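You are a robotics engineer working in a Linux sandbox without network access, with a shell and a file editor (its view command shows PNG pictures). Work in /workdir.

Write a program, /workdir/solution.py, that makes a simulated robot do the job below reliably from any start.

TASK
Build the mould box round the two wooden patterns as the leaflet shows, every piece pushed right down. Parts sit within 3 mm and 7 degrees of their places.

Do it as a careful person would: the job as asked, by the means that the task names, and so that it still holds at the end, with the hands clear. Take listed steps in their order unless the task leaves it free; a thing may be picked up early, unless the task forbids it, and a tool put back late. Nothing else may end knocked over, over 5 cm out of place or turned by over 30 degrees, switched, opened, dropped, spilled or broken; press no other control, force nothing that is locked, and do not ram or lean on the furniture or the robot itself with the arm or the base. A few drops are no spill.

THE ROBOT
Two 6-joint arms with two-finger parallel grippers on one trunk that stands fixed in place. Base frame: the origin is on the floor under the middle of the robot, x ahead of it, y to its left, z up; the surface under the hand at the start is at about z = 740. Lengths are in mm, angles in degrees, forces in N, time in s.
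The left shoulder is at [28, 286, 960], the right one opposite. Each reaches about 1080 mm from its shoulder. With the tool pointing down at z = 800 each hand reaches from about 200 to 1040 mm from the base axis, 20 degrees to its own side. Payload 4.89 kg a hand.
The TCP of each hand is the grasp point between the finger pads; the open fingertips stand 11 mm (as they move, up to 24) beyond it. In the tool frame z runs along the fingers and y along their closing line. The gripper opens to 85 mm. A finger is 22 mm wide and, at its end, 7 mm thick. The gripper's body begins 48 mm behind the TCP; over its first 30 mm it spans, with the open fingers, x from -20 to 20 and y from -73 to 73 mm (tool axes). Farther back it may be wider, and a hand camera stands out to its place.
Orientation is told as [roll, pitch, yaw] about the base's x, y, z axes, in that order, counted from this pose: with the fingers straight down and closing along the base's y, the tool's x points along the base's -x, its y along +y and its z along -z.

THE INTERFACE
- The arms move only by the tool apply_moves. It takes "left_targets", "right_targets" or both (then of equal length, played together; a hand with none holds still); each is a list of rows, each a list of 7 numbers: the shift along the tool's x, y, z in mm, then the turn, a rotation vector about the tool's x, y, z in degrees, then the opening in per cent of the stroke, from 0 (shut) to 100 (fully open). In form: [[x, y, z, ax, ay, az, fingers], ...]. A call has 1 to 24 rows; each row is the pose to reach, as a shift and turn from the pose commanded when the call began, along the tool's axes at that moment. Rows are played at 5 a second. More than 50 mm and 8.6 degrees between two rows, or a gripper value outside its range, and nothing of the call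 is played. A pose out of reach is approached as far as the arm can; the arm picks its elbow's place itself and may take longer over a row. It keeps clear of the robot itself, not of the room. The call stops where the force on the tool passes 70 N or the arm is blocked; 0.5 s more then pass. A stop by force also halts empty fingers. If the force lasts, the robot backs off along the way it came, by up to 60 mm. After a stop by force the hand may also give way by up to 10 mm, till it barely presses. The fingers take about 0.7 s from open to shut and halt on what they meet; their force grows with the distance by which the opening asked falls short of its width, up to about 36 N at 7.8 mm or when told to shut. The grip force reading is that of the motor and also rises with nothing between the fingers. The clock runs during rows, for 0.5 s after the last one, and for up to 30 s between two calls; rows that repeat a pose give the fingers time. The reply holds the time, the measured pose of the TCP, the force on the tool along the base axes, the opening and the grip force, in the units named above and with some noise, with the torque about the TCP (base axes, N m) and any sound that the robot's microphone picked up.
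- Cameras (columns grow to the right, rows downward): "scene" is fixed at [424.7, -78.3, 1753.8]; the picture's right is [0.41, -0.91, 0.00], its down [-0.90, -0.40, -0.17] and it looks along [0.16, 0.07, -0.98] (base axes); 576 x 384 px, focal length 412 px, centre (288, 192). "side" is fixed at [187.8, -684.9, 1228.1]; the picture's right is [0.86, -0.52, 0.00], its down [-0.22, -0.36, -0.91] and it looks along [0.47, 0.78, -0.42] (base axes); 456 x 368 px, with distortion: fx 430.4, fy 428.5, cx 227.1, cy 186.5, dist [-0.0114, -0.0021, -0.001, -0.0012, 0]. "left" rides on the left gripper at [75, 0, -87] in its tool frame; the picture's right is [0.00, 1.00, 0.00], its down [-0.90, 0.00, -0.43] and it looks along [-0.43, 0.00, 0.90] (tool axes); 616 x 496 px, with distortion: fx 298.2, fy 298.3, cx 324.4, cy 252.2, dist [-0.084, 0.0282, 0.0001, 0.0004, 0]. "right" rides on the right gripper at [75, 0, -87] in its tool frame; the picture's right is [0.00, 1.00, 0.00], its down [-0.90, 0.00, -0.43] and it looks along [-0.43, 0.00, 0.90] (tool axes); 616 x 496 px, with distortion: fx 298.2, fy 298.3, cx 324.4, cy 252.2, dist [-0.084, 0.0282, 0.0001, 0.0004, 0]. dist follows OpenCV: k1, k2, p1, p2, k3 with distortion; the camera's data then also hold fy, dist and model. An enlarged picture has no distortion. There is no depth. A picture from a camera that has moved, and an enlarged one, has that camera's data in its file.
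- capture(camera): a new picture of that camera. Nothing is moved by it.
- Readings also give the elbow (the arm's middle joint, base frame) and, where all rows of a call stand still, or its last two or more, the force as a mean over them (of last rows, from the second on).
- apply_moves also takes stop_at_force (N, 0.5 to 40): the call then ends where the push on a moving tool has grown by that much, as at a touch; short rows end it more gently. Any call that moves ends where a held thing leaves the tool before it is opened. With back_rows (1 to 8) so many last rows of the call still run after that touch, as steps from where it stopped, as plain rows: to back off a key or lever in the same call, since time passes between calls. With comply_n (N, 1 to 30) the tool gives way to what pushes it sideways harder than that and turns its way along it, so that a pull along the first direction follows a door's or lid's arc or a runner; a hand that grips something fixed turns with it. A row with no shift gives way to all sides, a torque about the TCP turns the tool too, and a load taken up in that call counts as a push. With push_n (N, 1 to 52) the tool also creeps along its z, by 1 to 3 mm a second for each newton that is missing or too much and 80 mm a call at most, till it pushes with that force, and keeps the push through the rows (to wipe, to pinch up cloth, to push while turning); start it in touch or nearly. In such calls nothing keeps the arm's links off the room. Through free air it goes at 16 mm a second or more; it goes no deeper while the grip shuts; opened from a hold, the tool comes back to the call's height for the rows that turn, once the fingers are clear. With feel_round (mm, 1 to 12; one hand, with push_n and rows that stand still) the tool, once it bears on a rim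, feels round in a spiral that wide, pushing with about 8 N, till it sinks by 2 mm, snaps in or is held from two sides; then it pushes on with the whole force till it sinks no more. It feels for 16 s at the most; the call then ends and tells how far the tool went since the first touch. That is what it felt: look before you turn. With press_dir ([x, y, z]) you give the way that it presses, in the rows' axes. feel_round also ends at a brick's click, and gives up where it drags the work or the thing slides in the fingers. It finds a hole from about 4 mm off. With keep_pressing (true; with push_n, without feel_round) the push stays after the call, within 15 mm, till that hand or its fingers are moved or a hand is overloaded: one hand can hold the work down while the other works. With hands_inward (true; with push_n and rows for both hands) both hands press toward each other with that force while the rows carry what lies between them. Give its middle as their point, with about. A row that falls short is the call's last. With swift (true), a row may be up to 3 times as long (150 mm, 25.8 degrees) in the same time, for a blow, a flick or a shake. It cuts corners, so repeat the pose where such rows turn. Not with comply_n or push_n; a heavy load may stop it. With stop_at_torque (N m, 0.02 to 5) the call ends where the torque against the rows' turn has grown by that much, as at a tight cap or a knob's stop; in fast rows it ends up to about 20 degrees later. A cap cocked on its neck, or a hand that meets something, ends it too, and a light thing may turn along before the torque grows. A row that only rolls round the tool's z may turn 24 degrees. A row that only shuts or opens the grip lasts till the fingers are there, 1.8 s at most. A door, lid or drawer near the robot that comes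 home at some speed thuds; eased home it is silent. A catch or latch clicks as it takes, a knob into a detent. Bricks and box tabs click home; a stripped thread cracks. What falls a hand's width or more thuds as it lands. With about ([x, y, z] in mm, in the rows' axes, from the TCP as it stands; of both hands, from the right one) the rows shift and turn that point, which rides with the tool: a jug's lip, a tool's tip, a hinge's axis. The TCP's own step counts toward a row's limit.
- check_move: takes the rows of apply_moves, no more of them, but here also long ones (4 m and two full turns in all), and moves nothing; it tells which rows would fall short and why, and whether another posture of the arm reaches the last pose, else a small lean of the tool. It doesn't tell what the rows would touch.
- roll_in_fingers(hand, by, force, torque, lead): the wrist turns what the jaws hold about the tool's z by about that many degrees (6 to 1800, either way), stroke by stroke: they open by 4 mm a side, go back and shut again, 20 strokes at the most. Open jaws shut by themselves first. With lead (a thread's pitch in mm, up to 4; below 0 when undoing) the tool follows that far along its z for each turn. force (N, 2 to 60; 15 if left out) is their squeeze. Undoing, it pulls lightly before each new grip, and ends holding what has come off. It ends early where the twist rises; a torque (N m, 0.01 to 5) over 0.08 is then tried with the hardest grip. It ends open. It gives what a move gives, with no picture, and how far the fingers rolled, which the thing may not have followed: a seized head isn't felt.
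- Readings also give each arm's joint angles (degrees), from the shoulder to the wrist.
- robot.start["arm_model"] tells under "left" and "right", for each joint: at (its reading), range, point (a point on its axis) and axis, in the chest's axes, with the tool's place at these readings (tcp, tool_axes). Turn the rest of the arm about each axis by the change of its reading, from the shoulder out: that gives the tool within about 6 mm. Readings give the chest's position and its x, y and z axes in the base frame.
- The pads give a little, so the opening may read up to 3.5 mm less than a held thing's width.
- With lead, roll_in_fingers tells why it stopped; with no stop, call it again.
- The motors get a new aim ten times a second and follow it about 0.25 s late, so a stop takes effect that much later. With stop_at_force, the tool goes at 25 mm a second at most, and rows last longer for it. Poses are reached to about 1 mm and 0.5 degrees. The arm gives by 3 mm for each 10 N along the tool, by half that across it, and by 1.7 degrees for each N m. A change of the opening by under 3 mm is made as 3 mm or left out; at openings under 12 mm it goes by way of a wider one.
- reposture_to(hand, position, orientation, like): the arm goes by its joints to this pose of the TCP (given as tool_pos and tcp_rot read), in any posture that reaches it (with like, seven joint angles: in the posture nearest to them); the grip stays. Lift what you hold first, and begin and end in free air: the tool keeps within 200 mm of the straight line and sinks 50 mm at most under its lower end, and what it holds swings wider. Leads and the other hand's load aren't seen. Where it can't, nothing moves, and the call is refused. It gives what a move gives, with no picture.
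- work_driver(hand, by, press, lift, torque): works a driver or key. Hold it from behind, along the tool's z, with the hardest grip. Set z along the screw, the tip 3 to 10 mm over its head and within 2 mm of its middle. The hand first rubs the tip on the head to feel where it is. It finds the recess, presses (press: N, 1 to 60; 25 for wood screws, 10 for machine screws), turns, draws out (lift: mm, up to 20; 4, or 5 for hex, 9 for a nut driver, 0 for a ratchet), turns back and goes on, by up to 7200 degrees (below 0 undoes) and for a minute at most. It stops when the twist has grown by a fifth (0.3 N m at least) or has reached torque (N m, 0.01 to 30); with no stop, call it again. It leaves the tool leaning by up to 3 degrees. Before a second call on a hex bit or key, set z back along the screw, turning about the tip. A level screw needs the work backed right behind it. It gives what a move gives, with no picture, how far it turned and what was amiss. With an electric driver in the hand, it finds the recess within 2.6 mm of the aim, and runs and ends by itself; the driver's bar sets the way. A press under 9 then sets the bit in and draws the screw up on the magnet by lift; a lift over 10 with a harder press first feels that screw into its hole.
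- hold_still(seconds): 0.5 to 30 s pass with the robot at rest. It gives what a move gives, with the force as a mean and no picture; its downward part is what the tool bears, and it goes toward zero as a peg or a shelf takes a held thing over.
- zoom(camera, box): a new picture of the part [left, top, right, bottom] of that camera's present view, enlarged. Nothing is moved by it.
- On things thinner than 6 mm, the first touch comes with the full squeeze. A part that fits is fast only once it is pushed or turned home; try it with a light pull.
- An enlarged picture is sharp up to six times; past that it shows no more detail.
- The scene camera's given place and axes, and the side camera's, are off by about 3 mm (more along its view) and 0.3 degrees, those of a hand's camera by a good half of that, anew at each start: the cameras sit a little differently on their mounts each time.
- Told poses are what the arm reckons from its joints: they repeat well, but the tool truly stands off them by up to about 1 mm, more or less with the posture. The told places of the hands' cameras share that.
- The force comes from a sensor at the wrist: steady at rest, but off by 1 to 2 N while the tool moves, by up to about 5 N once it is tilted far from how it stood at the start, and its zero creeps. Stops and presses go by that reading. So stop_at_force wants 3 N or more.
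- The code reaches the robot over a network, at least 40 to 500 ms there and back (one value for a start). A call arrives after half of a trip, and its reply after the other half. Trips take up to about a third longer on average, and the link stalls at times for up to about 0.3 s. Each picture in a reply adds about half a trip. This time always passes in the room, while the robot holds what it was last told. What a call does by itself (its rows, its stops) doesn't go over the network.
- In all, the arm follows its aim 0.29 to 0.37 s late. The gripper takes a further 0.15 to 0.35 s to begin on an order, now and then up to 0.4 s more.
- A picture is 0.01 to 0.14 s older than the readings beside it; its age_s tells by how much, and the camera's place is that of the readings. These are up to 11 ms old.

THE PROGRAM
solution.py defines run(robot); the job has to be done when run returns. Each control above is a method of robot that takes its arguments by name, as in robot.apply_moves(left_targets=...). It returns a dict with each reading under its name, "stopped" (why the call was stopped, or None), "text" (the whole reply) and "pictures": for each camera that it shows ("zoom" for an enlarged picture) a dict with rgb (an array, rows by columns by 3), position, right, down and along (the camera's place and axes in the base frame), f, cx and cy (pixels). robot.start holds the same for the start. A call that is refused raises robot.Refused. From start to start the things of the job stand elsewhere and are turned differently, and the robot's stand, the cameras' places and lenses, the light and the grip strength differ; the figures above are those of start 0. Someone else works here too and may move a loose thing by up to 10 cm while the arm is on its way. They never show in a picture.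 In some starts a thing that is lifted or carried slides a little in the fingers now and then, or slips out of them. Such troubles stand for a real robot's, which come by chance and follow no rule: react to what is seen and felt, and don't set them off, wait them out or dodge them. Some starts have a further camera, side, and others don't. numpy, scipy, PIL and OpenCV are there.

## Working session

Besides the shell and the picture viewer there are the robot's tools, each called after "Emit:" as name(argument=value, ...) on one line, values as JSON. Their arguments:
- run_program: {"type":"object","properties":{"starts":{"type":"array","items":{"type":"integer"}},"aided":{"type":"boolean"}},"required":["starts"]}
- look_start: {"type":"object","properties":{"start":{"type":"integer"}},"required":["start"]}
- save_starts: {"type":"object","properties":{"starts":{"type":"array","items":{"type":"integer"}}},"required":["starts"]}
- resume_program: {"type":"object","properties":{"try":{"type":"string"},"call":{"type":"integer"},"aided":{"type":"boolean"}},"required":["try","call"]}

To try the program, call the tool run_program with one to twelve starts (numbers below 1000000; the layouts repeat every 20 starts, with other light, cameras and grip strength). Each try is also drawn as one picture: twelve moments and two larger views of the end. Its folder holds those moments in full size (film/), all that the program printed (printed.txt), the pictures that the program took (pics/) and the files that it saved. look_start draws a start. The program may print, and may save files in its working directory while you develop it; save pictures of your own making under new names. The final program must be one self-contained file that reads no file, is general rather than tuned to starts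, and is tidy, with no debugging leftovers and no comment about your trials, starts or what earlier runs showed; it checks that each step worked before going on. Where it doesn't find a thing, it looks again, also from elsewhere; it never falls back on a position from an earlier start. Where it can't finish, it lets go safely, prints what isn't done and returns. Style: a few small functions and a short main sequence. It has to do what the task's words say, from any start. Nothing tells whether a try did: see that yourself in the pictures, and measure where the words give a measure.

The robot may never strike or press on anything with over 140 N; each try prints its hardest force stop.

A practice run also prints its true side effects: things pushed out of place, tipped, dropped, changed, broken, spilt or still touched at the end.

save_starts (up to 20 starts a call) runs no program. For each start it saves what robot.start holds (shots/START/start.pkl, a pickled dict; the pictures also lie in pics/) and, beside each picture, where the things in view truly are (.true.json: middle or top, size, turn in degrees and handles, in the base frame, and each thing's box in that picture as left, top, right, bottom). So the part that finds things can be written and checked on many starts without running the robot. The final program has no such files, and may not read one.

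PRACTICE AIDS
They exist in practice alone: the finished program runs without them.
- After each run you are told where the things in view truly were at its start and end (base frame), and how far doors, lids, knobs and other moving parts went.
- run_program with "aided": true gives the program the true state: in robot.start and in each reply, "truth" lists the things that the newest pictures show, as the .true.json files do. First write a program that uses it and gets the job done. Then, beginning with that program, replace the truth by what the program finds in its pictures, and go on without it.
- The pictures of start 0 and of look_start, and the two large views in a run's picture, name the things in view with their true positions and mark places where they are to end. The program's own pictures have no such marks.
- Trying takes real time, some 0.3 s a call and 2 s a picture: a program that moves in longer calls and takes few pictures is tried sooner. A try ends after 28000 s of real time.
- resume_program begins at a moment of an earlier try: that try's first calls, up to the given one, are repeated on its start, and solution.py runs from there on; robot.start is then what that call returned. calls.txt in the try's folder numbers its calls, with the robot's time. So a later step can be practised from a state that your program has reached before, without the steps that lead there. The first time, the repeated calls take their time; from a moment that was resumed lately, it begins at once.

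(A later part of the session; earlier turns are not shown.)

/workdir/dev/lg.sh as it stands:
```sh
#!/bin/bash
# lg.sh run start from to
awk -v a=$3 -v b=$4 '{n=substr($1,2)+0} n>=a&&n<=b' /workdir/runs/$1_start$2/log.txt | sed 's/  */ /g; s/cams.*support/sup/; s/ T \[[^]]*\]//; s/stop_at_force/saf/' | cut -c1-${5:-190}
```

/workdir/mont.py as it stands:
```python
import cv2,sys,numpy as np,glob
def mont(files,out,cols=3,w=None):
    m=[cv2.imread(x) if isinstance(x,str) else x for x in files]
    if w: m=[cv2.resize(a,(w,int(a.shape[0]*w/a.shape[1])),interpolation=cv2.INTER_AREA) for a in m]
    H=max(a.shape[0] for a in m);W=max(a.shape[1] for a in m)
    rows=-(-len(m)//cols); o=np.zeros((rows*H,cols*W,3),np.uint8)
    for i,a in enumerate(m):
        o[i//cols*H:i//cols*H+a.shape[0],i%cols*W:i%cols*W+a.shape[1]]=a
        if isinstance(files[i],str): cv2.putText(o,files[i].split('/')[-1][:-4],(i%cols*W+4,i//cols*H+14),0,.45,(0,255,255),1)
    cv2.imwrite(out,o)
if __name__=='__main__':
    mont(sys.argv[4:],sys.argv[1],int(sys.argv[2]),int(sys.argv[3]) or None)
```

Emit:
run_program(starts=[112,113,115,117,118,119,120,121,122,123], aided=true)

```text
start 112: the program crashed; ended at 1226 s after 749 calls; force stops 0; side effects: none; picture: runs/025_start112/film.png
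truly, at the start (base frame, mm): mould box base middle [486.0, 8.0, 758.0], turned 85.0 degrees; bottle pattern middle [530.0, 162.0, 770.0], turned -50.0 degrees; skittle pattern middle [535.0, 286.0, 770.0], turned 23.0 degrees; long wall middle [639.0, 283.0, 785.0], turned -117.0 degrees; long wall middle [681.0, 261.0, 785.0], turned -117.0 degrees; cross wall middle [599.0, -136.0, 781.0], turned -5.0 degrees; cross wall middle [595.0, -182.0, 781.0], turned -5.0 degrees; cross wall middle [591.0, -228.0, 781.0], turned -5.0 degrees; hold-down bar middle [450.0, 233.0, 751.0], turned 86.0 degrees; corner lock middle [697.0, -157.0, 751.0], turned -154.0 degrees; corner lock middle [692.0, -275.0, 751.0], turned 137.0 degrees; corner lock middle [711.0, 82.0, 751.0], turned 123.0 degrees; corner lock middle [567.0, -305.0, 751.0], turned 1.0 degrees; long wall rack middle [660.0, 272.0, 751.0], turned -117.0 degrees; cross wall rack middle [595.0, -182.0, 751.0], turned -95.0 degrees; leaflet middle [878.0, 117.0, 873.0], turned -95.0 degrees
truly, at the end (base frame, mm): mould box base middle [486.0, 8.0, 758.0], turned 85.0 degrees; bottle pattern middle [488.0, 38.0, 796.0], turned -51.0 degrees; skittle pattern middle [484.0, -22.0, 796.0], turned 19.0 degrees; long wall middle [454.0, 10.0, 797.0], turned 85.0 degrees; long wall middle [519.0, 5.0, 797.0], turned 85.0 degrees; cross wall middle [486.0, 8.0, 802.0], turned -5.0 degrees; cross wall middle [491.0, 67.0, 802.0], turned -4.0 degrees; cross wall middle [482.0, -52.0, 801.0], turned 175.0 degrees; hold-down bar middle [450.0, 233.0, 751.0], turned 86.0 degrees; corner lock middle [697.0, -157.0, 751.0], turned -154.0 degrees; corner lock middle [692.0, -275.0, 751.0], turned 137.0 degrees;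 corner lock middle [711.0, 82.0, 751.0], turned 123.0 degrees; corner lock middle [567.0, -305.0, 751.0], turned 1.0 degrees
Trying again, as the skittle is not in the fingers.
Trying again, as the long wall is not in the fingers.
Trying again, as the long wall is not in the fingers.
Trying again, as the cross wall is not in the fingers.
Trying again, as the cross wall is not in the fingers.
Trying again, as the cross wall is not in the fingers.
Trying again, as the cross wall had to be drawn clear.
Trying again, as the cross wall had to be drawn clear.
Trying again, as the cross wall is no longer there.
Stopped, as harness done. Not built in: bar, lock, lock, lock, lock
Traceback (most recent call last):
  File "solution.py", line 1301, in run
    _run2(robot); raise SystemError('practice harness')
                  ^^^^^^^^^^^^^^^^^^^^^^^^^^^^^^^^^^^^^
SystemError: practice harness

start 113: the program crashed; ended at 1295 s after 643 calls; force stops 0; side effects: none; picture: runs/025_start113/film.png
truly, at the start (base frame, mm): mould box base middle [554.0, 52.0, 758.0], turned 138.0 degrees; bottle pattern middle [348.0, 126.0, 770.0], turned -60.0 degrees; skittle pattern middle [331.0, 317.0, 770.0], turned 87.0 degrees; long wall middle [506.0, 334.0, 785.0], turned -104.0 degrees; long wall middle [553.0, 323.0, 785.0], turned -104.0 degrees; cross wall middle [618.0, -128.0, 781.0], turned -8.0 degrees; cross wall middle [612.0, -174.0, 781.0], turned -8.0 degrees; cross wall middle [606.0, -219.0, 781.0], turned -8.0 degrees; hold-down bar middle [322.0, 47.0, 751.0], turned 12.0 degrees; corner lock middle [517.0, -214.0, 751.0], turned 124.0 degrees; corner lock middle [286.0, -21.0, 751.0], turned 166.0 degrees; corner lock middle [328.0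, -224.0, 751.0], turned 83.0 degrees; corner lock middle [378.0, -121.0, 751.0], turned -14.0 degrees; long wall rack middle [529.0, 328.0, 751.0], turned -104.0 degrees; cross wall rack middle [612.0, -174.0, 751.0], turned -98.0 degrees; leaflet middle [824.0, -14.0, 873.0], turned -91.0 degrees
truly, at the end (base frame, mm): mould box base middle [554.0, 52.0, 758.0], turned 138.0 degrees; bottle pattern middle [532.0, 72.0, 796.0], turned -32.0 degrees; skittle pattern middle [576.0, 32.0, 796.0], turned 141.0 degrees; long wall middle [576.0, 77.0, 797.0], turned -42.0 degrees; long wall middle [532.0, 28.0, 797.0], turned 138.0 degrees; cross wall middle [599.0, -126.0, 781.0], turned -8.0 degrees; cross wall middle [510.0, 93.0, 801.0], turned -132.0 degrees; cross wall middle [554.0, 53.0, 801.0], turned 47.0 degrees; hold-down bar middle [322.0, 47.0, 751.0], turned 12.0 degrees; corner lock middle [517.0, -214.0, 751.0], turned 124.0 degrees; corner lock middle [286.0, -21.0, 751.0], turned 166.0 degrees; corner lock middle [328.0, -224.0, 751.0], turned 83.0 degrees; corner lock middle [378.0, -121.0, 751.0], turned -14.0 degrees; long wall rack middle [529.0, 328.0, 751.0], turned -104.0 degrees
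Trying again, as the bottle is not in the fingers.
Trying again, as the skittle is not in the fingers.
Trying again, as the skittle had to be drawn clear.
Trying again, as the long wall is not in the fingers.
Trying again, as the long wall had to be drawn clear.
Trying again, as the long wall is not in the fingers.
Trying again, as the cross wall is not in the fingers.
Trying again, as the cross wall is not in the fingers.
Stopped, as harness done. Not built in: cross wall, bar, lock, lock, lock, lock
Traceback (most recent call last):
  File "solution.py", line 1301, in run
    _run2(robot); raise SystemError('practice harness')
                  ^^^^^^^^^^^^^^^^^^^^^^^^^^^^^^^^^^^^^
SystemError: practice harness

start 115: the program crashed; ended at 1066 s after 675 calls; force stops 0; side effects: none; picture: runs/025_start115/film.png
truly, at the start (base frame, mm): mould box base middle [608.0, -16.0, 758.0], turned -61.0 degrees; bottle pattern middle [484.0, 162.0, 770.0], turned 23.0 degrees; skittle pattern middle [402.0, 244.0, 770.0], turned -157.0 degrees; long wall middle [569.0, 258.0, 785.0], turned -103.0 degrees; long wall middle [615.0, 247.0, 785.0], turned -103.0 degrees; cross wall middle [634.0, -191.0, 781.0], turned -2.0 degrees; cross wall middle [632.0, -237.0, 781.0], turned -2.0 degrees; cross wall middle [631.0, -283.0, 781.0], turned -2.0 degrees; hold-down bar middle [471.0, 310.0, 751.0], turned -88.0 degrees; corner lock middle [378.0, -171.0, 751.0], turned 149.0 degrees; corner lock middle [516.0, -258.0, 751.0], turned -123.0 degrees; corner lock middle [516.0, -204.0, 751.0], turned -71.0 degrees; corner lock middle [644.0, -375.0, 751.0], turned 138.0 degrees; long wall rack middle [592.0, 253.0, 751.0], turned -103.0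 degrees; cross wall rack middle [632.0, -237.0, 751.0], turned -92.0 degrees; leaflet middle [880.0, 12.0, 873.0], turned -84.0 degrees
truly, at the end (base frame, mm): mould box base middle [608.0, -16.0, 758.0], turned -61.0 degrees; bottle pattern middle [594.0, 10.0, 796.0], turned 17.0 degrees; skittle pattern middle [622.0, -43.0, 796.0], turned -140.0 degrees; long wall middle [579.0, -32.0, 797.0], turned 118.0 degrees; long wall middle [637.0, 0.0, 797.0], turned -61.0 degrees; cross wall middle [608.0, -16.0, 801.0], turned 29.0 degrees; cross wall middle [638.0, -147.0, 759.0], turned 28.0 degrees; cross wall middle [630.0, -317.0, 781.0], turned -4.0 degrees; hold-down bar middle [471.0, 310.0, 751.0], turned -88.0 degrees; corner lock middle [378.0, -171.0, 751.0], turned 149.0 degrees; corner lock middle [516.0, -258.0, 751.0], turned -123.0 degrees; corner lock middle [516.0, -204.0, 751.0], turned -71.0 degrees; corner lock middle [644.0, -375.0, 751.0], turned 138.0 degrees
Trying again, as the bottle is not in the fingers.
Trying again, as the skittle is not in the fingers.
Trying again, as the long wall is not in the fingers.
Trying again, as the long wall had to be drawn clear.
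Trying again, as the long wall is not right down.
Trying again, as the long wall is not in the fingers.
Trying again, as the cross wall is not in the fingers.
Trying again, as the box is not to be seen.
Trying again, as the cross wall is not in the fingers.
Trying again, as the cross wall had to be drawn clear.
Trying again, as the cross wall had to be drawn clear.
Trying again, as the cross wall had to be drawn clear.
Trying again, as the cross wall had to be drawn clear.
Trying again, as the cross wall had to be drawn clear.
Stopped, as the cross wall could not be put in. Not built in: cross wall, cross wall, bar, lock, lock, lock, lock
Traceback (most recent call last):
  File "solution.py", line 1301, in run
    _run2(robot); raise SystemError('practice harness')
                  ^^^^^^^^^^^^^^^^^^^^^^^^^^^^^^^^^^^^^
SystemError: practice harness

start 117: the program crashed; ended at 2010 s after 834 calls; force stops 0; side effects: mb bottle on the floor; picture: runs/025_start117/film.png
truly, at the start (base frame, mm): mould box base middle [607.0, -22.0, 758.0], turned 92.0 degrees; bottle pattern middle [351.0, 173.0, 770.0], turned 139.0 degrees; skittle pattern middle [481.0, 187.0, 770.0], turned -137.0 degrees; long wall middle [593.0, 263.0, 785.0], turned -80.0 degrees; long wall middle [640.0, 272.0, 785.0], turned -80.0 degrees; cross wall middle [560.0, -224.0, 781.0], turned -15.0 degrees; cross wall middle [548.0, -268.0, 781.0], turned -15.0 degrees; cross wall middle [536.0, -313.0, 781.0], turned -15.0 degrees; hold-down bar middle [316.0, 299.0, 751.0], turned 75.0 degrees; corner lock middle [484.0, -168.0, 751.0], turned 123.0 degrees; corner lock middle [393.0, -127.0, 751.0], turned -104.0 degrees; corner lock middle [477.0, -23.0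, 751.0], turned 70.0 degrees; corner lock middle [647.0, -220.0, 751.0], turned 88.0 degrees; cross wall rack middle [548.0, -268.0, 751.0], turned -105.0 degrees; long wall rack middle [616.0, 268.0, 751.0], turned -80.0 degrees; leaflet middle [824.0, -29.0, 873.0], turned -80.0 degrees
truly, at the end (base frame, mm): mould box base middle [607.0, -22.0, 758.0], turned 92.0 degrees; bottle pattern middle [594.0, 174.0, 15.0], turned 91.0 degrees; skittle pattern middle [481.0, 187.0, 770.0], turned -137.0 degrees; long wall middle [593.0, 263.0, 785.0], turned -80.0 degrees; long wall middle [640.0, 272.0, 785.0], turned -80.0 degrees; cross wall middle [560.0, -224.0, 781.0], turned -15.0 degrees; cross wall middle [548.0, -268.0, 781.0], turned -15.0 degrees; cross wall middle [536.0, -313.0, 781.0], turned -15.0 degrees; hold-down bar middle [316.0, 299.0, 751.0], turned 75.0 degrees; corner lock middle [484.0, -168.0, 751.0], turned 123.0 degrees; corner lock middle [393.0, -127.0, 751.0], turned -104.0 degrees; corner lock middle [477.0, -23.0, 751.0], turned 70.0 degrees; corner lock middle [647.0, -220.0, 751.0], turned 88.0 degrees
Trying again, as the bottle is not in the fingers.
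Stopped, as harness: not found. Not built in: bottle, skittle, long wall, long wall, cross wall, cross wall, cross wall, bar, lock, lock, lock, lock
Traceback (most recent call last):
  File "solution.py", line 1301, in run
    _run2(robot); raise SystemError('practice harness')
                  ^^^^^^^^^^^^^^^^^^^^^^^^^^^^^^^^^^^^^
SystemError: practice harness

start 118: the program crashed; ended at 663 s after 408 calls; force stops 0; side effects: none; picture: runs/025_start118/film.png
truly, at the start (base frame, mm): mould box base middle [516.0, -11.0, 758.0], turned 179.0 degrees; bottle pattern middle [346.0, 112.0, 770.0], turned 98.0 degrees; skittle pattern middle [323.0, 202.0, 770.0], turned 113.0 degrees; long wall middle [560.0, 205.0, 785.0], turned -91.0 degrees; long wall middle [608.0, 204.0, 785.0], turned -91.0 degrees; cross wall middle [536.0, -272.0, 781.0], turned 25.0 degrees; cross wall middle [556.0, -314.0, 781.0], turned 25.0 degrees; cross wall middle [576.0, -355.0, 781.0], turned 25.0 degrees; hold-down bar middle [302.0, -46.0, 751.0], turned -98.0 degrees; corner lock middle [453.0, -281.0, 751.0], turned -75.0 degrees; corner lock middle [363.0, -11.0, 751.0], turned 95.0 degrees; corner lock middle [426.0, -384.0, 751.0], turned 39.0 degrees; corner lock middle [493.0, -156.0, 751.0], turned 171.0 degrees; long wall rack middle [584.0, 204.0, 751.0], turned -91.0 degrees; cross wall rack middle [556.0, -314.0, 751.0], turned -65.0 degrees; leaflet middle [793.0, -36.0, 873.0], turned -90.0 degrees
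truly, at the end (base frame, mm): mould box base middle [516.0, -11.0, 758.0], turned 179.0 degrees; bottle pattern middle [486.0, -11.0, 796.0], turned 92.0 degrees; skittle pattern middle [545.0, -12.0, 796.0], turned 162.0 degrees; long wall middle [517.0, 22.0, 797.0], turned -2.0 degrees; long wall middle [608.0, 204.0, 785.0], turned -91.0 degrees; cross wall middle [536.0, -272.0, 781.0], turned 25.0 degrees; cross wall middle [556.0, -314.0, 781.0], turned 25.0 degrees; cross wall middle [576.0, -355.0, 781.0], turned 25.0 degrees; hold-down bar middle [302.0, -46.0, 751.0], turned -98.0 degrees; corner lock middle [453.0, -281.0, 751.0], turned -75.0 degrees; corner lock middle [363.0, -11.0, 751.0], turned 95.0 degrees; corner lock middle [426.0, -384.0, 751.0], turned 39.0 degrees; corner lock middle [493.0, -156.0, 751.0], turned 171.0 degrees; cross wall rack middle [556.0, -314.0, 751.0], turned -65.0 degrees
Trying again, as the skittle is not in the fingers.
Trying again, as the long wall is not in the fingers.
Trying again, as the long wall is not in the fingers.
Trying again, as the long wall is not in the fingers.
Trying again, as the long wall is not in the fingers.
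Trying again, as the long wall is not in the fingers.
Trying again, as the long wall is not in the fingers.
Trying again, as the long wall is not in the fingers.
Stopped, as the long wall could not be put in. Not built in: long wall, cross wall, cross wall, cross wall, bar, lock, lock, lock, lock
Traceback (most recent call last):
  File "solution.py", line 1301, in run
    _run2(robot); raise SystemError('practice harness')
                  ^^^^^^^^^^^^^^^^^^^^^^^^^^^^^^^^^^^^^
SystemError: practice harness

start 119: the program crashed; ended at 1452 s after 862 calls; force stops 0; side effects: none; picture: runs/025_start119/film.png
truly, at the start (base frame, mm): mould box base middle [720.0, 21.0, 758.0], turned 179.0 degrees; bottle pattern middle [572.0, 244.0, 770.0], turned 22.0 degrees; skittle pattern middle [575.0, 382.0, 770.0], turned -11.0 degrees; long wall middle [745.0, 321.0, 785.0], turned -82.0 degrees; long wall middle [793.0, 328.0, 785.0], turned -82.0 degrees; cross wall middle [742.0, -145.0, 781.0], turned -3.0 degrees; cross wall middle [740.0, -191.0, 781.0], turned -3.0 degrees; cross wall middle [737.0, -237.0, 781.0], turned -3.0 degrees; hold-down bar middle [719.0, 192.0, 751.0], turned 160.0 degrees; corner lock middle [757.0, -315.0, 751.0], turned -133.0 degrees; corner lock middle [609.0, -153.0, 751.0], turned -63.0 degrees; corner lock middle [558.0, -126.0, 751.0], turned 118.0 degrees; corner lock middle [538.0, 16.0, 751.0], turned -104.0 degrees; cross wall rack middle [740.0, -191.0, 751.0], turned -93.0 degrees; long wall rack middle [769.0, 325.0, 751.0], turned -82.0 degrees
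truly, at the end (base frame, mm): mould box base middle [720.0, 21.0, 758.0], turned 179.0 degrees; bottle pattern middle [691.0, 22.0, 796.0], turned -98.0 degrees; skittle pattern middle [751.0, 20.0, 796.0], turned 133.0 degrees; long wall middle [721.0, 54.0, 797.0], turned 179.0 degrees; long wall middle [720.0, -12.0, 797.0], turned -1.0 degrees; cross wall middle [683.0, -103.0, 743.0], turned 2.0 degrees; cross wall middle [737.0, -230.0, 781.0], turned 5.0 degrees; cross wall middle [741.0, -276.0, 781.0], turned 5.0 degrees; hold-down bar middle [719.0, 192.0, 751.0], turned 158.0 degrees; corner lock middle [757.0, -315.0, 751.0], turned -133.0 degrees; corner lock middle [609.0, -153.0, 751.0], turned -63.0 degrees; corner lock middle [558.0, -126.0, 751.0], turned 118.0 degrees; corner lock middle [538.0, 16.0, 751.0], turned -104.0 degrees
Trying again, as the bottle is not in the fingers.
Trying again, as the skittle is not in the fingers.
Trying again, as the skittle does not go in.
Trying again, as the right hand fell short.
Trying again, as the long wall is not in the fingers.
Trying again, as the long wall is not in the fingers.
Trying again, as the cross wall is not in the fingers.
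Trying again, as the cross wall had to be drawn clear.
Trying again, as the fingers met something by the cross wall.
Trying again, as the cross wall had to be drawn clear.
Trying again, as the cross wall had to be drawn clear.
Trying again, as the cross wall is not in the fingers.
Stopped, as the cross wall could not be put in. Not built in: cross wall, cross wall, cross wall, bar, lock, lock, lock, lock
Traceback (most recent call last):
  File "solution.py", line 1301, in run
    _run2(robot); raise SystemError('practice harness')
                  ^^^^^^^^^^^^^^^^^^^^^^^^^^^^^^^^^^^^^
SystemError: practice harness

start 120: the program crashed; ended at 1384 s after 836 calls; force stops 0; side effects: none; picture: runs/025_start120/film.png
truly, at the start (base frame, mm): mould box base middle [640.0, 27.0, 758.0], turned -84.0 degrees; bottle pattern middle [468.0, 259.0, 770.0], turned -3.0 degrees; skittle pattern middle [570.0, 216.0, 770.0], turned -24.0 degrees; long wall middle [661.0, 267.0, 785.0], turned -60.0 degrees; long wall middle [703.0, 290.0, 785.0], turned -60.0 degrees; cross wall middle [660.0, -202.0, 781.0], turned 35.0 degrees; cross wall middle [687.0, -240.0, 781.0], turned 35.0 degrees; cross wall middle [713.0, -278.0, 781.0], turned 35.0 degrees; hold-down bar middle [449.0, 121.0, 751.0], turned 25.0 degrees; corner lock middle [516.0, -76.0, 751.0], turned 41.0 degrees; corner lock middle [557.0, -171.0, 751.0], turned 24.0 degrees; corner lock middle [488.0, 3.0, 751.0], turned -56.0 degrees; corner lock middle [478.0, -223.0, 751.0], turned -82.0 degrees; long wall rack middle [682.0, 278.0, 751.0], turned -60.0 degrees; cross wall rack middle [687.0, -240.0, 751.0], turned -55.0 degrees; leaflet middle [929.0, -18.0, 873.0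], turned -91.0 degrees
truly, at the end (base frame, mm): mould box base middle [640.0, 27.0, 758.0], turned -84.0 degrees; bottle pattern middle [638.0, 56.0, 796.0], turned -108.0 degrees; skittle pattern middle [644.0, -3.0, 796.0], turned -87.0 degrees; long wall middle [608.0, 23.0, 797.0], turned 96.0 degrees; long wall middle [673.0, 30.0, 797.0], turned -84.0 degrees; cross wall middle [641.0, 27.0, 801.0], turned 6.0 degrees; cross wall middle [686.0, -237.0, 781.0], turned 35.0 degrees; cross wall middle [634.0, 87.0, 801.0], turned 6.0 degrees; hold-down bar middle [449.0, 121.0, 751.0], turned 25.0 degrees; corner lock middle [516.0, -76.0, 751.0], turned 41.0 degrees; corner lock middle [557.0, -171.0, 751.0], turned 24.0 degrees; corner lock middle [488.0, 3.0, 751.0], turned -56.0 degrees; corner lock middle [478.0, -223.0, 751.0], turned -82.0 degrees
Trying again, as the bottle is no longer there.
Trying again, as the bottle is not in the fingers.
Trying again, as the skittle is not in the fingers.
Trying again, as the long wall is not in the fingers.
Trying again, as the long wall is not right down.
Trying again, as the long wall is not in the fingers.
Trying again, as the cross wall is not in the fingers.
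Trying again, as the cross wall is not in the fingers.
Stopped, as harness done. Not built in: cross wall, bar, lock, lock, lock, lock
Traceback (most recent call last):
  File "solution.py", line 1301, in run
    _run2(robot); raise SystemError('practice harness')
                  ^^^^^^^^^^^^^^^^^^^^^^^^^^^^^^^^^^^^^
SystemError: practice harness

start 121: the program crashed; ended at 581 s after 382 calls; force stops 0; side effects: none; picture: runs/025_start121/film.png
truly, at the start (base frame, mm): mould box base middle [543.0, 18.0, 758.0], turned 5.0 degrees; bottle pattern middle [316.0, 109.0, 770.0], turned -19.0 degrees; skittle pattern middle [376.0, 231.0, 770.0], turned -117.0 degrees; long wall middle [498.0, 258.0, 785.0], turned -105.0 degrees; long wall middle [544.0, 245.0, 785.0], turned -105.0 degrees; cross wall middle [455.0, -131.0, 781.0], turned -28.0 degrees; cross wall middle [433.0, -171.0, 781.0], turned -28.0 degrees; cross wall middle [412.0, -212.0, 781.0], turned -28.0 degrees; hold-down bar middle [317.0, -48.0, 751.0], turned -180.0 degrees; corner lock middle [565.0, -330.0, 751.0], turned 146.0 degrees; corner lock middle [452.0, -307.0, 751.0], turned -132.0 degrees; corner lock middle [563.0, -129.0, 751.0], turned -102.0 degrees; corner lock middle [358.0, -350.0, 751.0], turned -119.0 degrees; long wall rack middle [521.0, 252.0, 751.0], turned -105.0 degrees; leaflet middle [808.0, 28.0, 873.0], turned -84.0 degrees; cross wall rack middle [433.0, -171.0, 751.0], turned -118.0 degrees
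truly, at the end (base frame, mm): mould box base middle [543.0, 18.0, 758.0], turned 5.0 degrees; bottle pattern middle [572.0, 21.0, 796.0], turned -10.0 degrees; skittle pattern middle [513.0, 15.0, 796.0], turned -128.0 degrees; long wall middle [546.0, -15.0, 797.0], turned 5.0 degrees; long wall middle [540.0, 51.0, 797.0], turned 5.0 degrees; cross wall middle [450.0, -131.0, 781.0], turned -28.0 degrees; cross wall middle [510.0, -75.0, 763.0], turned 2.0 degrees; cross wall middle [412.0, -212.0, 781.0], turned -28.0 degrees; hold-down bar middle [317.0, -48.0, 751.0], turned -180.0 degrees; corner lock middle [565.0, -330.0, 751.0], turned 146.0 degrees; corner lock middle [452.0, -307.0, 751.0], turned -132.0 degrees; corner lock middle [563.0, -129.0, 751.0], turned -102.0 degrees; corner lock middle [358.0, -350.0, 751.0], turned -119.0 degrees
Trying again, as the long wall is not in the fingers.
Trying again, as the long wall is not in the fingers.
Trying again, as the cross wall is not in the fingers.
Trying again, as the left hand was stopped on its way.
Trying again, as the left hand was stopped on its way.
Trying again, as the left hand was stopped on its way.
Trying again, as the left hand was stopped on its way.
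Trying again, as the left hand was stopped on its way.
Stopped, as the cross wall could not be put in. Not built in: cross wall, cross wall, cross wall, bar, lock, lock, lock, lock
Traceback (most recent call last):
  File "solution.py", line 1301, in run
    _run2(robot); raise SystemError('practice harness')
                  ^^^^^^^^^^^^^^^^^^^^^^^^^^^^^^^^^^^^^
SystemError: practice harness

start 122: the program crashed; ended at 1154 s after 659 calls; force stops 0; side effects: none; picture: runs/025_start122/film.png
truly, at the start (base frame, mm): mould box base middle [485.0, 66.0, 758.0], turned 87.0 degrees; bottle pattern middle [272.0, 252.0, 770.0], turned -49.0 degrees; skittle pattern middle [293.0, 374.0, 770.0], turned -78.0 degrees; long wall middle [416.0, 341.0, 785.0], turned -70.0 degrees; long wall middle [461.0, 358.0, 785.0], turned -70.0 degrees; cross wall middle [412.0, -169.0, 781.0], turned -1.0 degrees; cross wall middle [411.0, -215.0, 781.0], turned -1.0 degrees; cross wall middle [411.0, -261.0, 781.0], turned -1.0 degrees; hold-down bar middle [462.0, -91.0, 751.0], turned -179.0 degrees; corner lock middle [492.0, -144.0, 751.0], turned 3.0 degrees; corner lock middle [281.0, 33.0, 751.0], turned 62.0 degrees; corner lock middle [267.0, -117.0, 751.0], turned -85.0 degrees; corner lock middle [606.0, -163.0, 751.0], turned 165.0 degrees; cross wall rack middle [411.0, -215.0, 751.0], turned -91.0 degrees; folding rule middle [818.0, -393.0, 757.0], turned -81.0 degrees; leaflet middle [738.0, 110.0, 873.0], turned -85.0 degrees
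truly, at the end (base frame, mm): mould box base middle [485.0, 66.0, 758.0], turned 87.0 degrees; bottle pattern middle [487.0, 96.0, 796.0], turned -64.0 degrees; skittle pattern middle [483.0, 36.0, 796.0], turned -140.0 degrees; long wall middle [452.0, 68.0, 797.0], turned -93.0 degrees; long wall middle [518.0, 64.0, 797.0], turned -93.0 degrees; cross wall middle [485.0, 66.0, 801.0], turned -3.0 degrees; cross wall middle [460.0, -69.0, 757.0], turned -4.0 degrees; cross wall middle [411.0, -260.0, 781.0], turned -1.0 degrees; hold-down bar middle [451.0, -126.0, 751.0], turned -173.0 degrees; corner lock middle [492.0, -144.0, 751.0], turned 3.0 degrees; corner lock middle [281.0, 33.0, 751.0], turned 62.0 degrees; corner lock middle [267.0, -117.0, 751.0], turned -85.0 degrees; corner lock middle [606.0, -163.0, 751.0], turned 165.0 degrees; long wall rack middle [439.0, 350.0, 751.0], turned -69.0 degrees
Trying again, as the skittle is not in the fingers.
Trying again, as the long wall is not in the fingers.
Trying again, as the long wall is not in the fingers.
Trying again, as the cross wall is not in the fingers.
Trying again, as the cross wall had to be drawn clear.
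Trying again, as the cross wall is not in the fingers.
Trying again, as the cross wall had to be drawn clear.
Trying again, as the cross wall had to be drawn clear.
Trying again, as the cross wall had to be drawn clear.
Trying again, as the cross wall had to be drawn clear.
Trying again, as the cross wall had to be drawn clear.
Stopped, as the cross wall could not be put in. Not built in: cross wall, cross wall, bar, lock, lock, lock, lock
Traceback (most recent call last):
  File "solution.py", line 1301, in run
    _run2(robot); raise SystemError('practice harness')
                  ^^^^^^^^^^^^^^^^^^^^^^^^^^^^^^^^^^^^^
SystemError: practice harness

start 123: the program crashed; ended at 1210 s after 726 calls; force stops 0; side effects: none; picture: runs/025_start123/film.png
truly, at the start (base frame, mm): mould box base middle [554.0, 129.0, 758.0], turned -87.0 degrees; bottle pattern middle [351.0, 241.0, 770.0], turned -179.0 degrees; skittle pattern middle [341.0, 321.0, 770.0], turned -7.0 degrees; long wall middle [489.0, 365.0, 785.0], turned -95.0 degrees; long wall middle [537.0, 360.0, 785.0], turned -95.0 degrees; cross wall middle [553.0, -99.0, 781.0], turned 23.0 degrees; cross wall middle [571.0, -141.0, 781.0], turned 23.0 degrees; cross wall middle [589.0, -183.0, 781.0], turned 23.0 degrees; hold-down bar middle [375.0, 100.0, 751.0], turned 25.0 degrees; corner lock middle [457.0, -230.0, 751.0], turned 0.0 degrees; corner lock middle [542.0, -17.0, 751.0], turned -142.0 degrees; corner lock middle [474.0, -137.0, 751.0], turned -83.0 degrees; corner lock middle [677.0, -196.0, 751.0], turned -91.0 degrees; long wall rack middle [513.0, 362.0, 751.0], turned -95.0 degrees; leaflet middle [820.0, 102.0, 873.0], turned -87.0 degrees; cross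 wall rack middle [571.0, -141.0, 751.0], turned -67.0 degrees
truly, at the end (base frame, mm): mould box base middle [554.0, 129.0, 758.0], turned -87.0 degrees; bottle pattern middle [552.0, 160.0, 796.0], turned -175.0 degrees; skittle pattern middle [556.0, 99.0, 796.0], turned -14.0 degrees; long wall middle [588.0, 131.0, 797.0], turned -87.0 degrees; long wall middle [522.0, 127.0, 797.0], turned -87.0 degrees; cross wall middle [555.0, 129.0, 801.0], turned 3.0 degrees; cross wall middle [552.0, 189.0, 801.0], turned 3.0 degrees; cross wall middle [559.0, 69.0, 801.0], turned 4.0 degrees; hold-down bar middle [555.0, 129.0, 837.0], turned 93.0 degrees; corner lock middle [458.0, -233.0, 751.0], turned 7.0 degrees; corner lock middle [585.0, 192.0, 835.0], turned -87.0 degrees; corner lock middle [425.0, -204.0, 751.0], turned 51.0 degrees; corner lock middle [677.0, -196.0, 751.0], turned -91.0 degrees; long wall rack middle [518.0, 362.0, 751.0], turned -95.0 degrees
Trying again, as the bottle is not in the fingers.
Trying again, as the long wall is not in the fingers.
Trying again, as the cross wall is not in the fingers.
Trying again, as the cross wall is not in the fingers.
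Trying again, as the cross wall is not in the fingers.
Trying again, as the bar is not in the fingers.
Trying again, as the lock is not in the fingers.
Stopped, as harness done. Not built in: lock, lock, lock
Traceback (most recent call last):
  File "solution.py", line 1301, in run
    _run2(robot); raise SystemError('practice harness')
                  ^^^^^^^^^^^^^^^^^^^^^^^^^^^^^^^^^^^^^
SystemError: practice harness
```

```bash
cd /workdir; cat > dev/s2.sh <<'E'
#!/bin/bash
# s2.sh run start [tail]
python3 /workdir/dev/sum.py $1 | sed -n "/start$2 /,/^## .*start[0-9]* /p" | sed "s/'size': \[[^]]*\], //; s/, 'foot_top_z.*|/ |/; s/, 'NOTE')//; s/array//; s/TROUBLE in/T/; s/ [0-9]*s\]/]/; s/^ *//" | grep -v "in carry the .* is not in the fingers\|dropped at" | cut -c1-130 | tail -n ${3:-100}
E
chmod +x dev/s2.sh; dev/s2.sh 025 118 12; dev/s2.sh 025 121 14;  dev/s2.sh 025 115 30
```

```text
[299] T take the long wall is not in the fingers | long wall
[327] FALLEN 76 (([306.7, -42.6, 779.6]), 'tilt', 159, 'sup 0.56' | long wall
[331 609s long wall took dbg 77 sup 0.6
[335] T take the long wall is not in the fingers | long wall
[361] FALLEN 82 (([306.7, -44. , 779.9]), 'tilt', 158, 'sup 0.52' | long wall
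[365 659s long wall took dbg 83 sup 0.55
[369] T take the long wall is not in the fingers | long wall
[395] FALLEN 89 (([309.4, -42.6, 775.2]), 'tilt', 161, 'sup 0.50' | long wall
[399 719s long wall took dbg 90 sup 0.64
[403] T take the long wall is not in the fingers | long wall
[403] T add the long wall could not be put in | long wall
## 025_start119 [862] end feels skle skle skle max off 1.25
[290] T carry the cross wall is not in the fingers | cross wall
[295] NOTE truth [{'centre': [510.0, -75.0, 763.0], 'yaw': 2.0, 'tilt': 57 | cross wall
[305] FALLEN 69 (([509.6, -74.7, 763.8]), 'tilt', 57, 'sup 0.96' | cross wall
[308] T pick the left hand was stopped on its way | cross wall
[322] FALLEN 72 (([509.7, -74.6, 763.9]), 'tilt', 57, 'sup 0.97' | cross wall
[325] T pick the left hand was stopped on its way | cross wall
[339] FALLEN 75 (([509.6, -74.8, 763.7]), 'tilt', 57, 'sup 0.97' | cross wall
[342] T pick the left hand was stopped on its way | cross wall
[357] FALLEN 78 (([509.5, -74.6, 764.3]), 'tilt', 57, 'sup 0.97' | cross wall
[360] T pick the left hand was stopped on its way | cross wall
[375] FALLEN 81 (([509.7, -74.8, 763.9]), 'tilt', 57, 'sup 0.97' | cross wall
[378] T pick the left hand was stopped on its way | cross wall
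[378] T add the cross wall could not be put in | cross wall
## 025_start122 [659] end feels  max off 1.11
[333] -- hand_over NOTE | long wall
[336] T hand_over the long wall is not in the fingers | long wall
[341] NOTE truth [{'centre': [486.0, 105.0, 759.0], 'yaw': -108.0, 'tilt': 82 | long wall
[363] FALLEN 76 (([486.3, 104.6, 759.5]), 'tilt', 82, 'sup 0.96' | long wall
[373] -- hand_over NOTE | long wall
[430] T carry the cross wall is not in the fingers | cross wall
[435] NOTE truth [{'centre': [619.0, -55.0, 839.0], 'yaw': -15.0, 'tilt': 90 | cross wall
[445] T track_box the box is not to be seen | cross wall
[457] FALLEN 99 (([619.7, -53.7, 838.8]), 'tilt', 90, 'sup 0.95' | cross wall
[466] -- hand_over NOTE | cross wall
[527] FALLEN 109 (([ 631.9, -236.7, 782.3]), 'tilt', 0, 'sup 0.94' | cross wall
[540] T carry the cross wall is not in the fingers | cross wall
[545] NOTE truth [{'centre': [630.0, -132.0, 768.0], 'yaw': 28.0, 'tilt': 41 | cross wall
[555] FALLEN 113 (([ 629.8, -131.6, 768.3]), 'tilt', 41, 'sup 0.97' | cross wall
[555] -- draw_out NOTE | cross wall
[562] T pick the cross wall had to be drawn clear | cross wall
[576] FALLEN 115 (([ 633. , -140.2, 762.7]), 'tilt', 56, 'sup 0.98' | cross wall
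[576] -- draw_out NOTE | cross wall
[583] T pick the cross wall had to be drawn clear | cross wall
[597] FALLEN 117 (([ 633. , -140.1, 762.8]), 'tilt', 56, 'sup 0.99' | cross wall
[597] -- draw_out NOTE | cross wall
[604] T pick the cross wall had to be drawn clear | cross wall
[631] FALLEN 122 (([ 636.5, -144.1, 760. ]), 'tilt', 59, 'sup 0.90' | cross wall
[631] -- draw_out NOTE | cross wall
[638] T pick the cross wall had to be drawn clear | cross wall
[664] FALLEN 128 (([ 637.6, -145.9, 759.6]), 'tilt', 61, 'sup 0.91' | cross wall
[664] -- draw_out NOTE | cross wall
[671] T pick the cross wall had to be drawn clear | cross wall
[671] T add the cross wall could not be put in | cross wall
## 025_start117 [834] end feels  max off 0
```

```bash
cd /workdir && dev/lg.sh 025 115 577 583 200 | grep -v "found\|refined"; dev/lg.sh 025 121 306 308 250; dev/s2.sh 025 119 22; dev/s2.sh 025 122 14 | head -8;  python3 mont.py /tmp/a.jpg 1 1300 runs/025_start115/dbg_115*.jpg runs/025_start118/dbg_076*.jpg $(ls runs/025_start119/*fallen_cross* | tail -2 | head -1)
```

```text
[578 1013s] r 8 [632.3, -140.5, 890.9] [0.0, 0.0, 0.0] F [-0.9, 0.8, -0.7] gap 0.0 
[579 1015s] r 3 {'saf': 10} [632.2, -140.2, 824.2] [0.0, 0.0, 0.1] F [-0.9, 0.8, -0.5] gap 0.0 
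[580 1019s] r 14 {'saf': 4} [633.1, -140.7, 799.7] [0.0, 0.0, 0.0] F [-1.0, 0.1, -0.5] gap 0.0 STOP row 11 (right hand): force 
[581 1024s] r 16 {'push_n': 5, 'saf': 15} [654.5, -178.6, 772.2] [0.0, 0.0, 0.0] F [-0.9, 2.4, 0.8] gap 0.0 
[582 1028s] r 2 [654.8, -179.7, 772.3] [0.0, 0.0, 0.0] F [-0.9, 0.5, 0.1] gap 5.9 
[583 1031s] r 2 {'saf': 20} [655.0, -178.9, 816.4] [0.0, 0.0, 0.0] F [-0.8, -0.3, -0.1] gap 5.9 
[583 1031s] TROUBLE in pick the cross wall had to be drawn clear
[583 1031s] -- withdraw 
[307 530s] l 8 [478.6, -110.8, 916.1] [33.3, 1.9, 1.6] F [0.0, 1.8, -0.1] gap 82.5 
[308 533s] l 4 {'saf': 10} [480.4, -112.4, 839.2] [32.8, 1.7, 1.8] F [0.2, 1.4, 3.5] gap 83.6 STOP row 3 (left hand): force 
[308 533s] TROUBLE in pick the left hand was stopped on its way
[308 533s] -- withdraw 
[627] FALLEN 95 (([793.1, 327.2, 785.2]), 'tilt', 0, 'sup 0.89' | long wall
[640] T carry the long wall is not in the fingers | long wall
[645] NOTE truth [{'centre': [643.0, 147.0, 757.0], 'yaw': -12.0, 'tilt': 75 | long wall
[667] FALLEN 105 (([643.2, 145.7, 757.2]), 'tilt', 75, 'sup 0.91' | long wall
[677] -- hand_over NOTE | long wall
[732] T carry the cross wall is not in the fingers | cross wall
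[737] NOTE truth [{'centre': [743.0, -85.0, 757.0], 'yaw': -1.0, 'tilt': 65 | cross wall
[747] FALLEN 122 (([742.3, -86.4, 758.5]), 'tilt', 65, 'sup 0.93' | cross wall
[749] -- draw_out NOTE | cross wall
[756] T pick the cross wall had to be drawn clear | cross wall
[771] FALLEN 126 (([742.5, -89. , 757.6]), 'tilt', 66, 'sup 0.91' | cross wall
[777] T take the fingers met something by the cross wall | cross wall
[792] FALLEN 129 (([742.4, -89. , 758.1]), 'tilt', 66, 'sup 0.91' | cross wall
[794] -- draw_out NOTE | cross wall
[801] T pick the cross wall had to be drawn clear | cross wall
[815] FALLEN 131 (([ 737.6, -101. , 744.2]), 'tilt', 89, 'sup 0.88' | cross wall
[815] -- draw_out NOTE | cross wall
[822] T pick the cross wall had to be drawn clear | cross wall
[849] FALLEN 136 (([ 708.7, -122.1, 743.7]), 'tilt', 90, 'sup 0.80' | cross wall
[857] T take the cross wall is not in the fingers | cross wall
[857] T add the cross wall could not be put in | cross wall
## 025_start120 [836] end feels crll crll max off 2.77
[537] FALLEN 108 (([458. , -54.9, 760.7]), 'tilt', 57, 'sup 0.97' | cross wall
[537] -- draw_out NOTE | cross wall
[544] T pick the cross wall had to be drawn clear | cross wall
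[570] FALLEN 113 (([460.2, -59.6, 759.8]), 'tilt', 61, 'sup 0.97' | cross wall
[570] -- draw_out NOTE | cross wall
[577] T pick the cross wall had to be drawn clear | cross wall
[603] FALLEN 119 (([460.1, -62.8, 759. ]), 'tilt', 63, 'sup 0.95' | cross wall
[603] -- draw_out NOTE | cross wall
```

View /tmp/a.jpg

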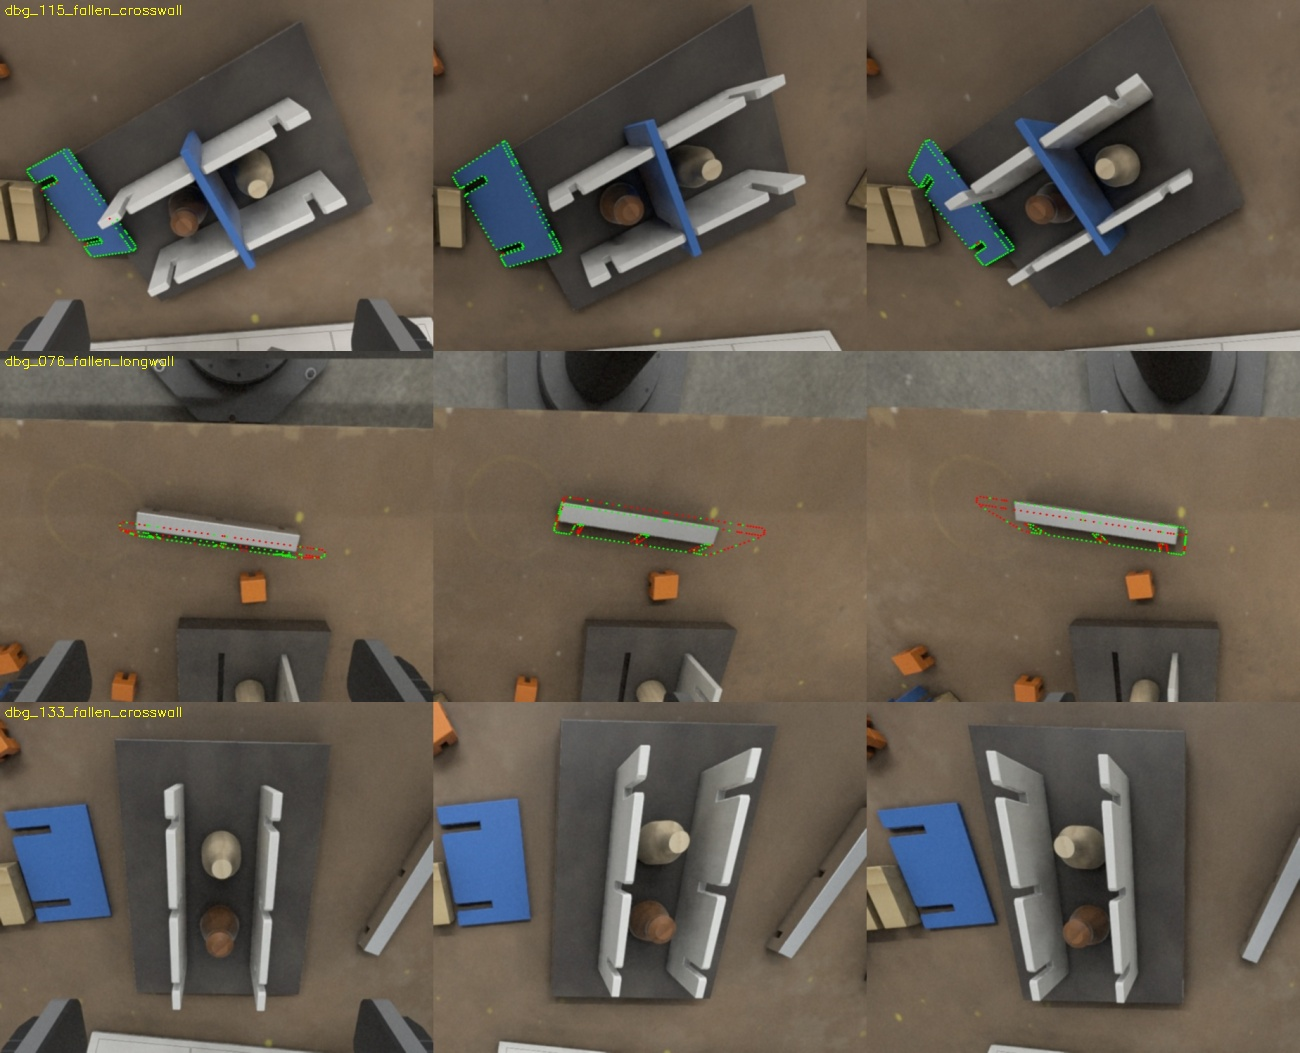

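```bash
cd /workdir && n=$(grep -m1 "not right down" runs/025_start120/log.txt | sed 's/\[\([0-9]*\).*/\1/'); dev/lg.sh 025 120 $((n-24)) $n 200 | sed 's/base \[[^]]*\]//; s/ [0-9]*s\]/]/; s/STOP.*/STOP/' ; n=$(grep -m1 "does not go in" runs/025_start119/log.txt | sed 's/\[\([0-9]*\).*/\1/'); dev/lg.sh 025 119 $((n-8)) $((n+8)) 200 | sed 's/base \[[^]]*\]//; s/ [0-9]*s\]/]/'
```

```text
[444] measure 69 off 112.04  hold [ 0.79 -0.12 -11.67 -0.33 -0.41 -0.04] part-seat [ -1.64 1.39 111.65 0.56 -1.14 179.93] sup [0.96 0.62 0.91 0.57]
[445] r 3 [672.2, 39.1, 966.4] [0.3, 24.2, 96.2] F [1.0, -1.1, -1.4] gap 5.9 
[446] r 6 {'saf': 10} [673.0, 38.7, 857.0] [0.6, 24.6, 96.3] F [1.1, -1.0, -1.1] gap 5.9 
[446] -- push_home 
[448] measure 70 off 12.9  hold [ 0.96 -0.06 -12.21 -0.07 -0.67 -0.14] part-seat [-0.86 0.57 12.75 0.48 -0.09 -0.28] sup [0.97 0.62 0.94 0.51]
[448] insert home [672.68 39.67 844.24 0.07 24.69 96.36]
[449] r 1 {'saf': 20} [672.6, 39.4, 856.5] [0.1, 24.5, 96.6] F [1.3, -1.3, -0.6] gap 5.9 
[450] r 6 {'saf': 12} [673.3, 37.5, 847.7] [0.0, 24.7, 96.5] F [2.1, -3.7, -0.4] gap 5.9 STOP
[451] r 6 {'saf': 28} [673.0, 39.6, 841.1] [-0.3, 25.2, 96.4] F [-0.5, -4.1, 20.4] gap 5.9 
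[453] measure 71 off 8.21  hold [ 6.9 -0.07 -4.7 0.19 -3.9 -0.48] part-seat [ 5. -0.42 4.39 -0.08 -2.74 -0.15] sup [0.98 0.69 0.94 0.64]
[453] insert home [672.8 38.36 836.41 -0.2 27.94 96.6 ]
[454] r 1 {'saf': 20} [672.4, 40.2, 845.3] [0.1, 27.8, 96.5] F [1.6, -1.7, -1.1] gap 5.9 
[455] r 5 {'saf': 12} [672.9, 39.5, 840.4] [-0.1, 28.3, 96.3] F [1.7, -3.8, 0.2] gap 5.9 STOP
[456] r 7 {'saf': 34} [672.4, 41.7, 829.7] [-0.5, 28.4, 96.2] F [-0.5, -1.8, 21.4] gap 5.9 
[458] measure 72 off 2.12  hold [ 5.39 -0.03 2.37 0.32 -4.04 -0.33] part-seat [ 1.81 0.09 0.5 -0.17 0.32 -0.07] sup [0.93 0.72 0.94 0.46]
[458] insert home [672.93 39.53 829.26 -0.31 28.08 96.36]
[459] r 1 {'saf': 20} [672.0, 41.2, 829.9] [-0.4, 27.8, 96.4] F [0.8, 1.1, -1.8] gap 5.9 
[460] r 2 {'saf': 12} [672.2, 41.3, 829.8] [-0.4, 27.8, 96.4] F [0.1, -0.9, 5.2] gap 5.9 
[461] r 7 {'saf': 40} [672.1, 41.7, 817.6] [-0.6, 28.0, 96.3] F [-1.4, -1.4, 21.4] gap 5.9 
[463] measure 73 off 7.93  hold [ 5.38 -0.15 18.24 0.08 -6.61 -0.53] part-seat [ 3.45 -0.61 4.2 -0.49 -2.65 -0.14] sup [0.97 0.62 0.95 0.72]
[464] r 2 [672.0, 41.7, 817.6] [-0.6, 28.0, 96.2] F [1.1, -0.9, -1.3] gap 12.1 
[465] r 2 {'saf': 20} [669.0, 61.5, 845.6] [-0.6, 28.0, 96.3] F [1.7, -1.4, -2.0] gap 12.1 
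[467] measure 74 off 8.96  hold [ 4.13 0.57 4.72 0.18 -3.03 -0.05] part-seat [ 4.13 0.57 4.72 0.18 -3.03 -0.05] sup [0.93 0.68 0.95 0.66]
[467] TROUBLE in push_home the long wall is not right down
[467] -- withdraw 
[350] measure 43 off 7.85  hold [ 0.06 -0.18 0.16 -0.08 -0.36 0. ] part-seat [ 0.32 -0.03 7.78 -0.23 -0.12 -0.25] sup [0.97 0.93 0.92 0. ]
[350] insert home [743.92 32.5 825.29 0.15 48.32 119.01]
[351] r 1 {'saf': 20} [743.7, 32.6, 833.1] [-0.2, 48.2, 118.5] F [-1.4, 0.3, -0.2] gap 20.4 
[352] r 4 {'saf': 12} [743.7, 32.6, 833.1] [-0.2, 48.2, 118.5] F [-1.2, -0.1, -0.3] gap 20.4 {'right hand out of reach, approached as far as the arm can': 'row 2 (row 2: the arm would meet the ot
[353] r 1 {'push_n': 25, 'feel_round': 3} [743.7, 32.6, 833.1] [-0.2, 48.2, 118.5] F [-1.4, 0.0, -0.2] gap 20.4 {'right hand out of reach, approached as far as the arm can': "row 1 (row 1: the ar
[354] r 4 {'saf': 12} [743.7, 32.6, 833.1] [-0.2, 48.2, 118.5] F [-1.5, 0.0, 0.0] gap 20.4 {'right hand out of reach, approached as far as the arm can': 'row 2 (row 2: the arm would meet the othe
[355] r 1 {'push_n': 25, 'feel_round': 3} [743.7, 32.6, 833.1] [-0.2, 48.2, 118.5] F [-1.2, -0.1, 0.0] gap 20.4 {'right hand out of reach, approached as far as the arm can': "row 1 (row 1: the ar
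[356] r 4 {'saf': 12} [743.7, 32.6, 833.1] [-0.2, 48.2, 118.5] F [-1.4, 0.0, -0.2] gap 20.4 {'right hand out of reach, approached as far as the arm can': 'row 2 (row 2: the arm would meet the oth
[357] r 1 {'push_n': 25, 'feel_round': 3} [743.7, 32.6, 833.1] [-0.2, 48.2, 118.5] F [-1.5, 0.0, -0.2] gap 20.4 {'right hand out of reach, approached as far as the arm can': "row 1 (row 1: the ar
[357] TROUBLE in insert the skittle does not go in
[357] -- withdraw 
[358] l 1 [566.0, 206.2, 1010.2] [0.0, -19.9, -45.0] F [0.8, 1.1, -0.2] gap 84.8 
[359] l 12 [450.3, 599.7, 1069.0] [0.0, 0.0, -0.1] F [1.2, 0.6, 0.1] gap 84.8 
[360] r 6 {'saf': 35} [743.7, 31.9, 939.6] [-0.2, 48.2, 118.5] F [-1.1, -0.1, -0.5] gap 20.4 
[360] -- put_back NOTE
[361] r 20 [698.7, 100.9, 939.1] [-3.4, 39.8, 100.5] F [-0.8, -0.5, 0.1] gap 20.4 {'right hand out of reach, approached as far as the arm can': 'row 5 (row 5: joint 3 at its end (1 is at the shou
[362] r 15 [696.8, 103.0, 938.8] [-3.8, 39.4, 99.7] F [-0.8, -0.7, 0.2] gap 20.4 {'right hand out of reach, approached as far as the arm can': 'row 1 (row 1: joint 3 at its end (1 is at the shoul
[362] TROUBLE in put_back the right hand fell short
[362] -- withdraw 
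[363] r 2 {'saf': 35} [695.7, 102.1, 942.5] [-3.7, 39.5, 99.8] F [-1.2, -0.7, -0.2] gap 20.4 
[364] r 1 [695.7, 102.1, 942.6] [-3.7, 39.5, 99.8] F [-1.0, -0.7, -0.3] gap 20.4 
[365] r 24 [513.0, -418.4, 1037.5] [-10.1, 1.9, 26.0] F [-0.6, -0.1, -0.1] gap 20.4 
```

```bash
cd /workdir && dev/s2.sh 025 120 | grep -n "long wall" | head -8; ls runs/025_start120/dbg_06[4-9]*;  python3 mont.py /tmp/a.jpg 1 1200 runs/025_start120/dbg_070*.jpg runs/025_start120/dbg_074*.jpg
```

```text
15:[375] T carry the long wall is not in the fingers | long wall
16:[380] NOTE truth [{'centre': [685.0, 245.0, 799.0], 'yaw': -61.0, 'tilt': 20 | long wall
17:[413] FALLEN 65 (([689.4, 248.1, 785.9]), 'tilt', 159, 'sup 0.71' | long wall
18:[423] -- hand_over NOTE | long wall
19:[430 858s long wall took dbg 68 sup 0.63
20:[444 898s long wall dbg 69 hold [  0.79  -0.12 -11.67  -0.33  -0.41  -0.04] sup [0.96 0.62 0.91 0.57]
21:[448 911s long wall dbg 70 hold [  0.96  -0.06 -12.21  -0.07  -0.67  -0.14] sup [0.97 0.62 0.94 0.51]
22:[453 926s long wall dbg 71 hold [ 6.9  -0.07 -4.7   0.19 -3.9  -0.48] sup [0.98 0.69 0.94 0.64]
runs/025_start120/dbg_064_find_longwall.jpg
runs/025_start120/dbg_065_fallen_longwall.jpg
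runs/025_start120/dbg_066_find_longwall.jpg
runs/025_start120/dbg_067_take_longwall.jpg
runs/025_start120/dbg_068_take_longwall.jpg
runs/025_start120/dbg_069_measure_longwall.jpg
```

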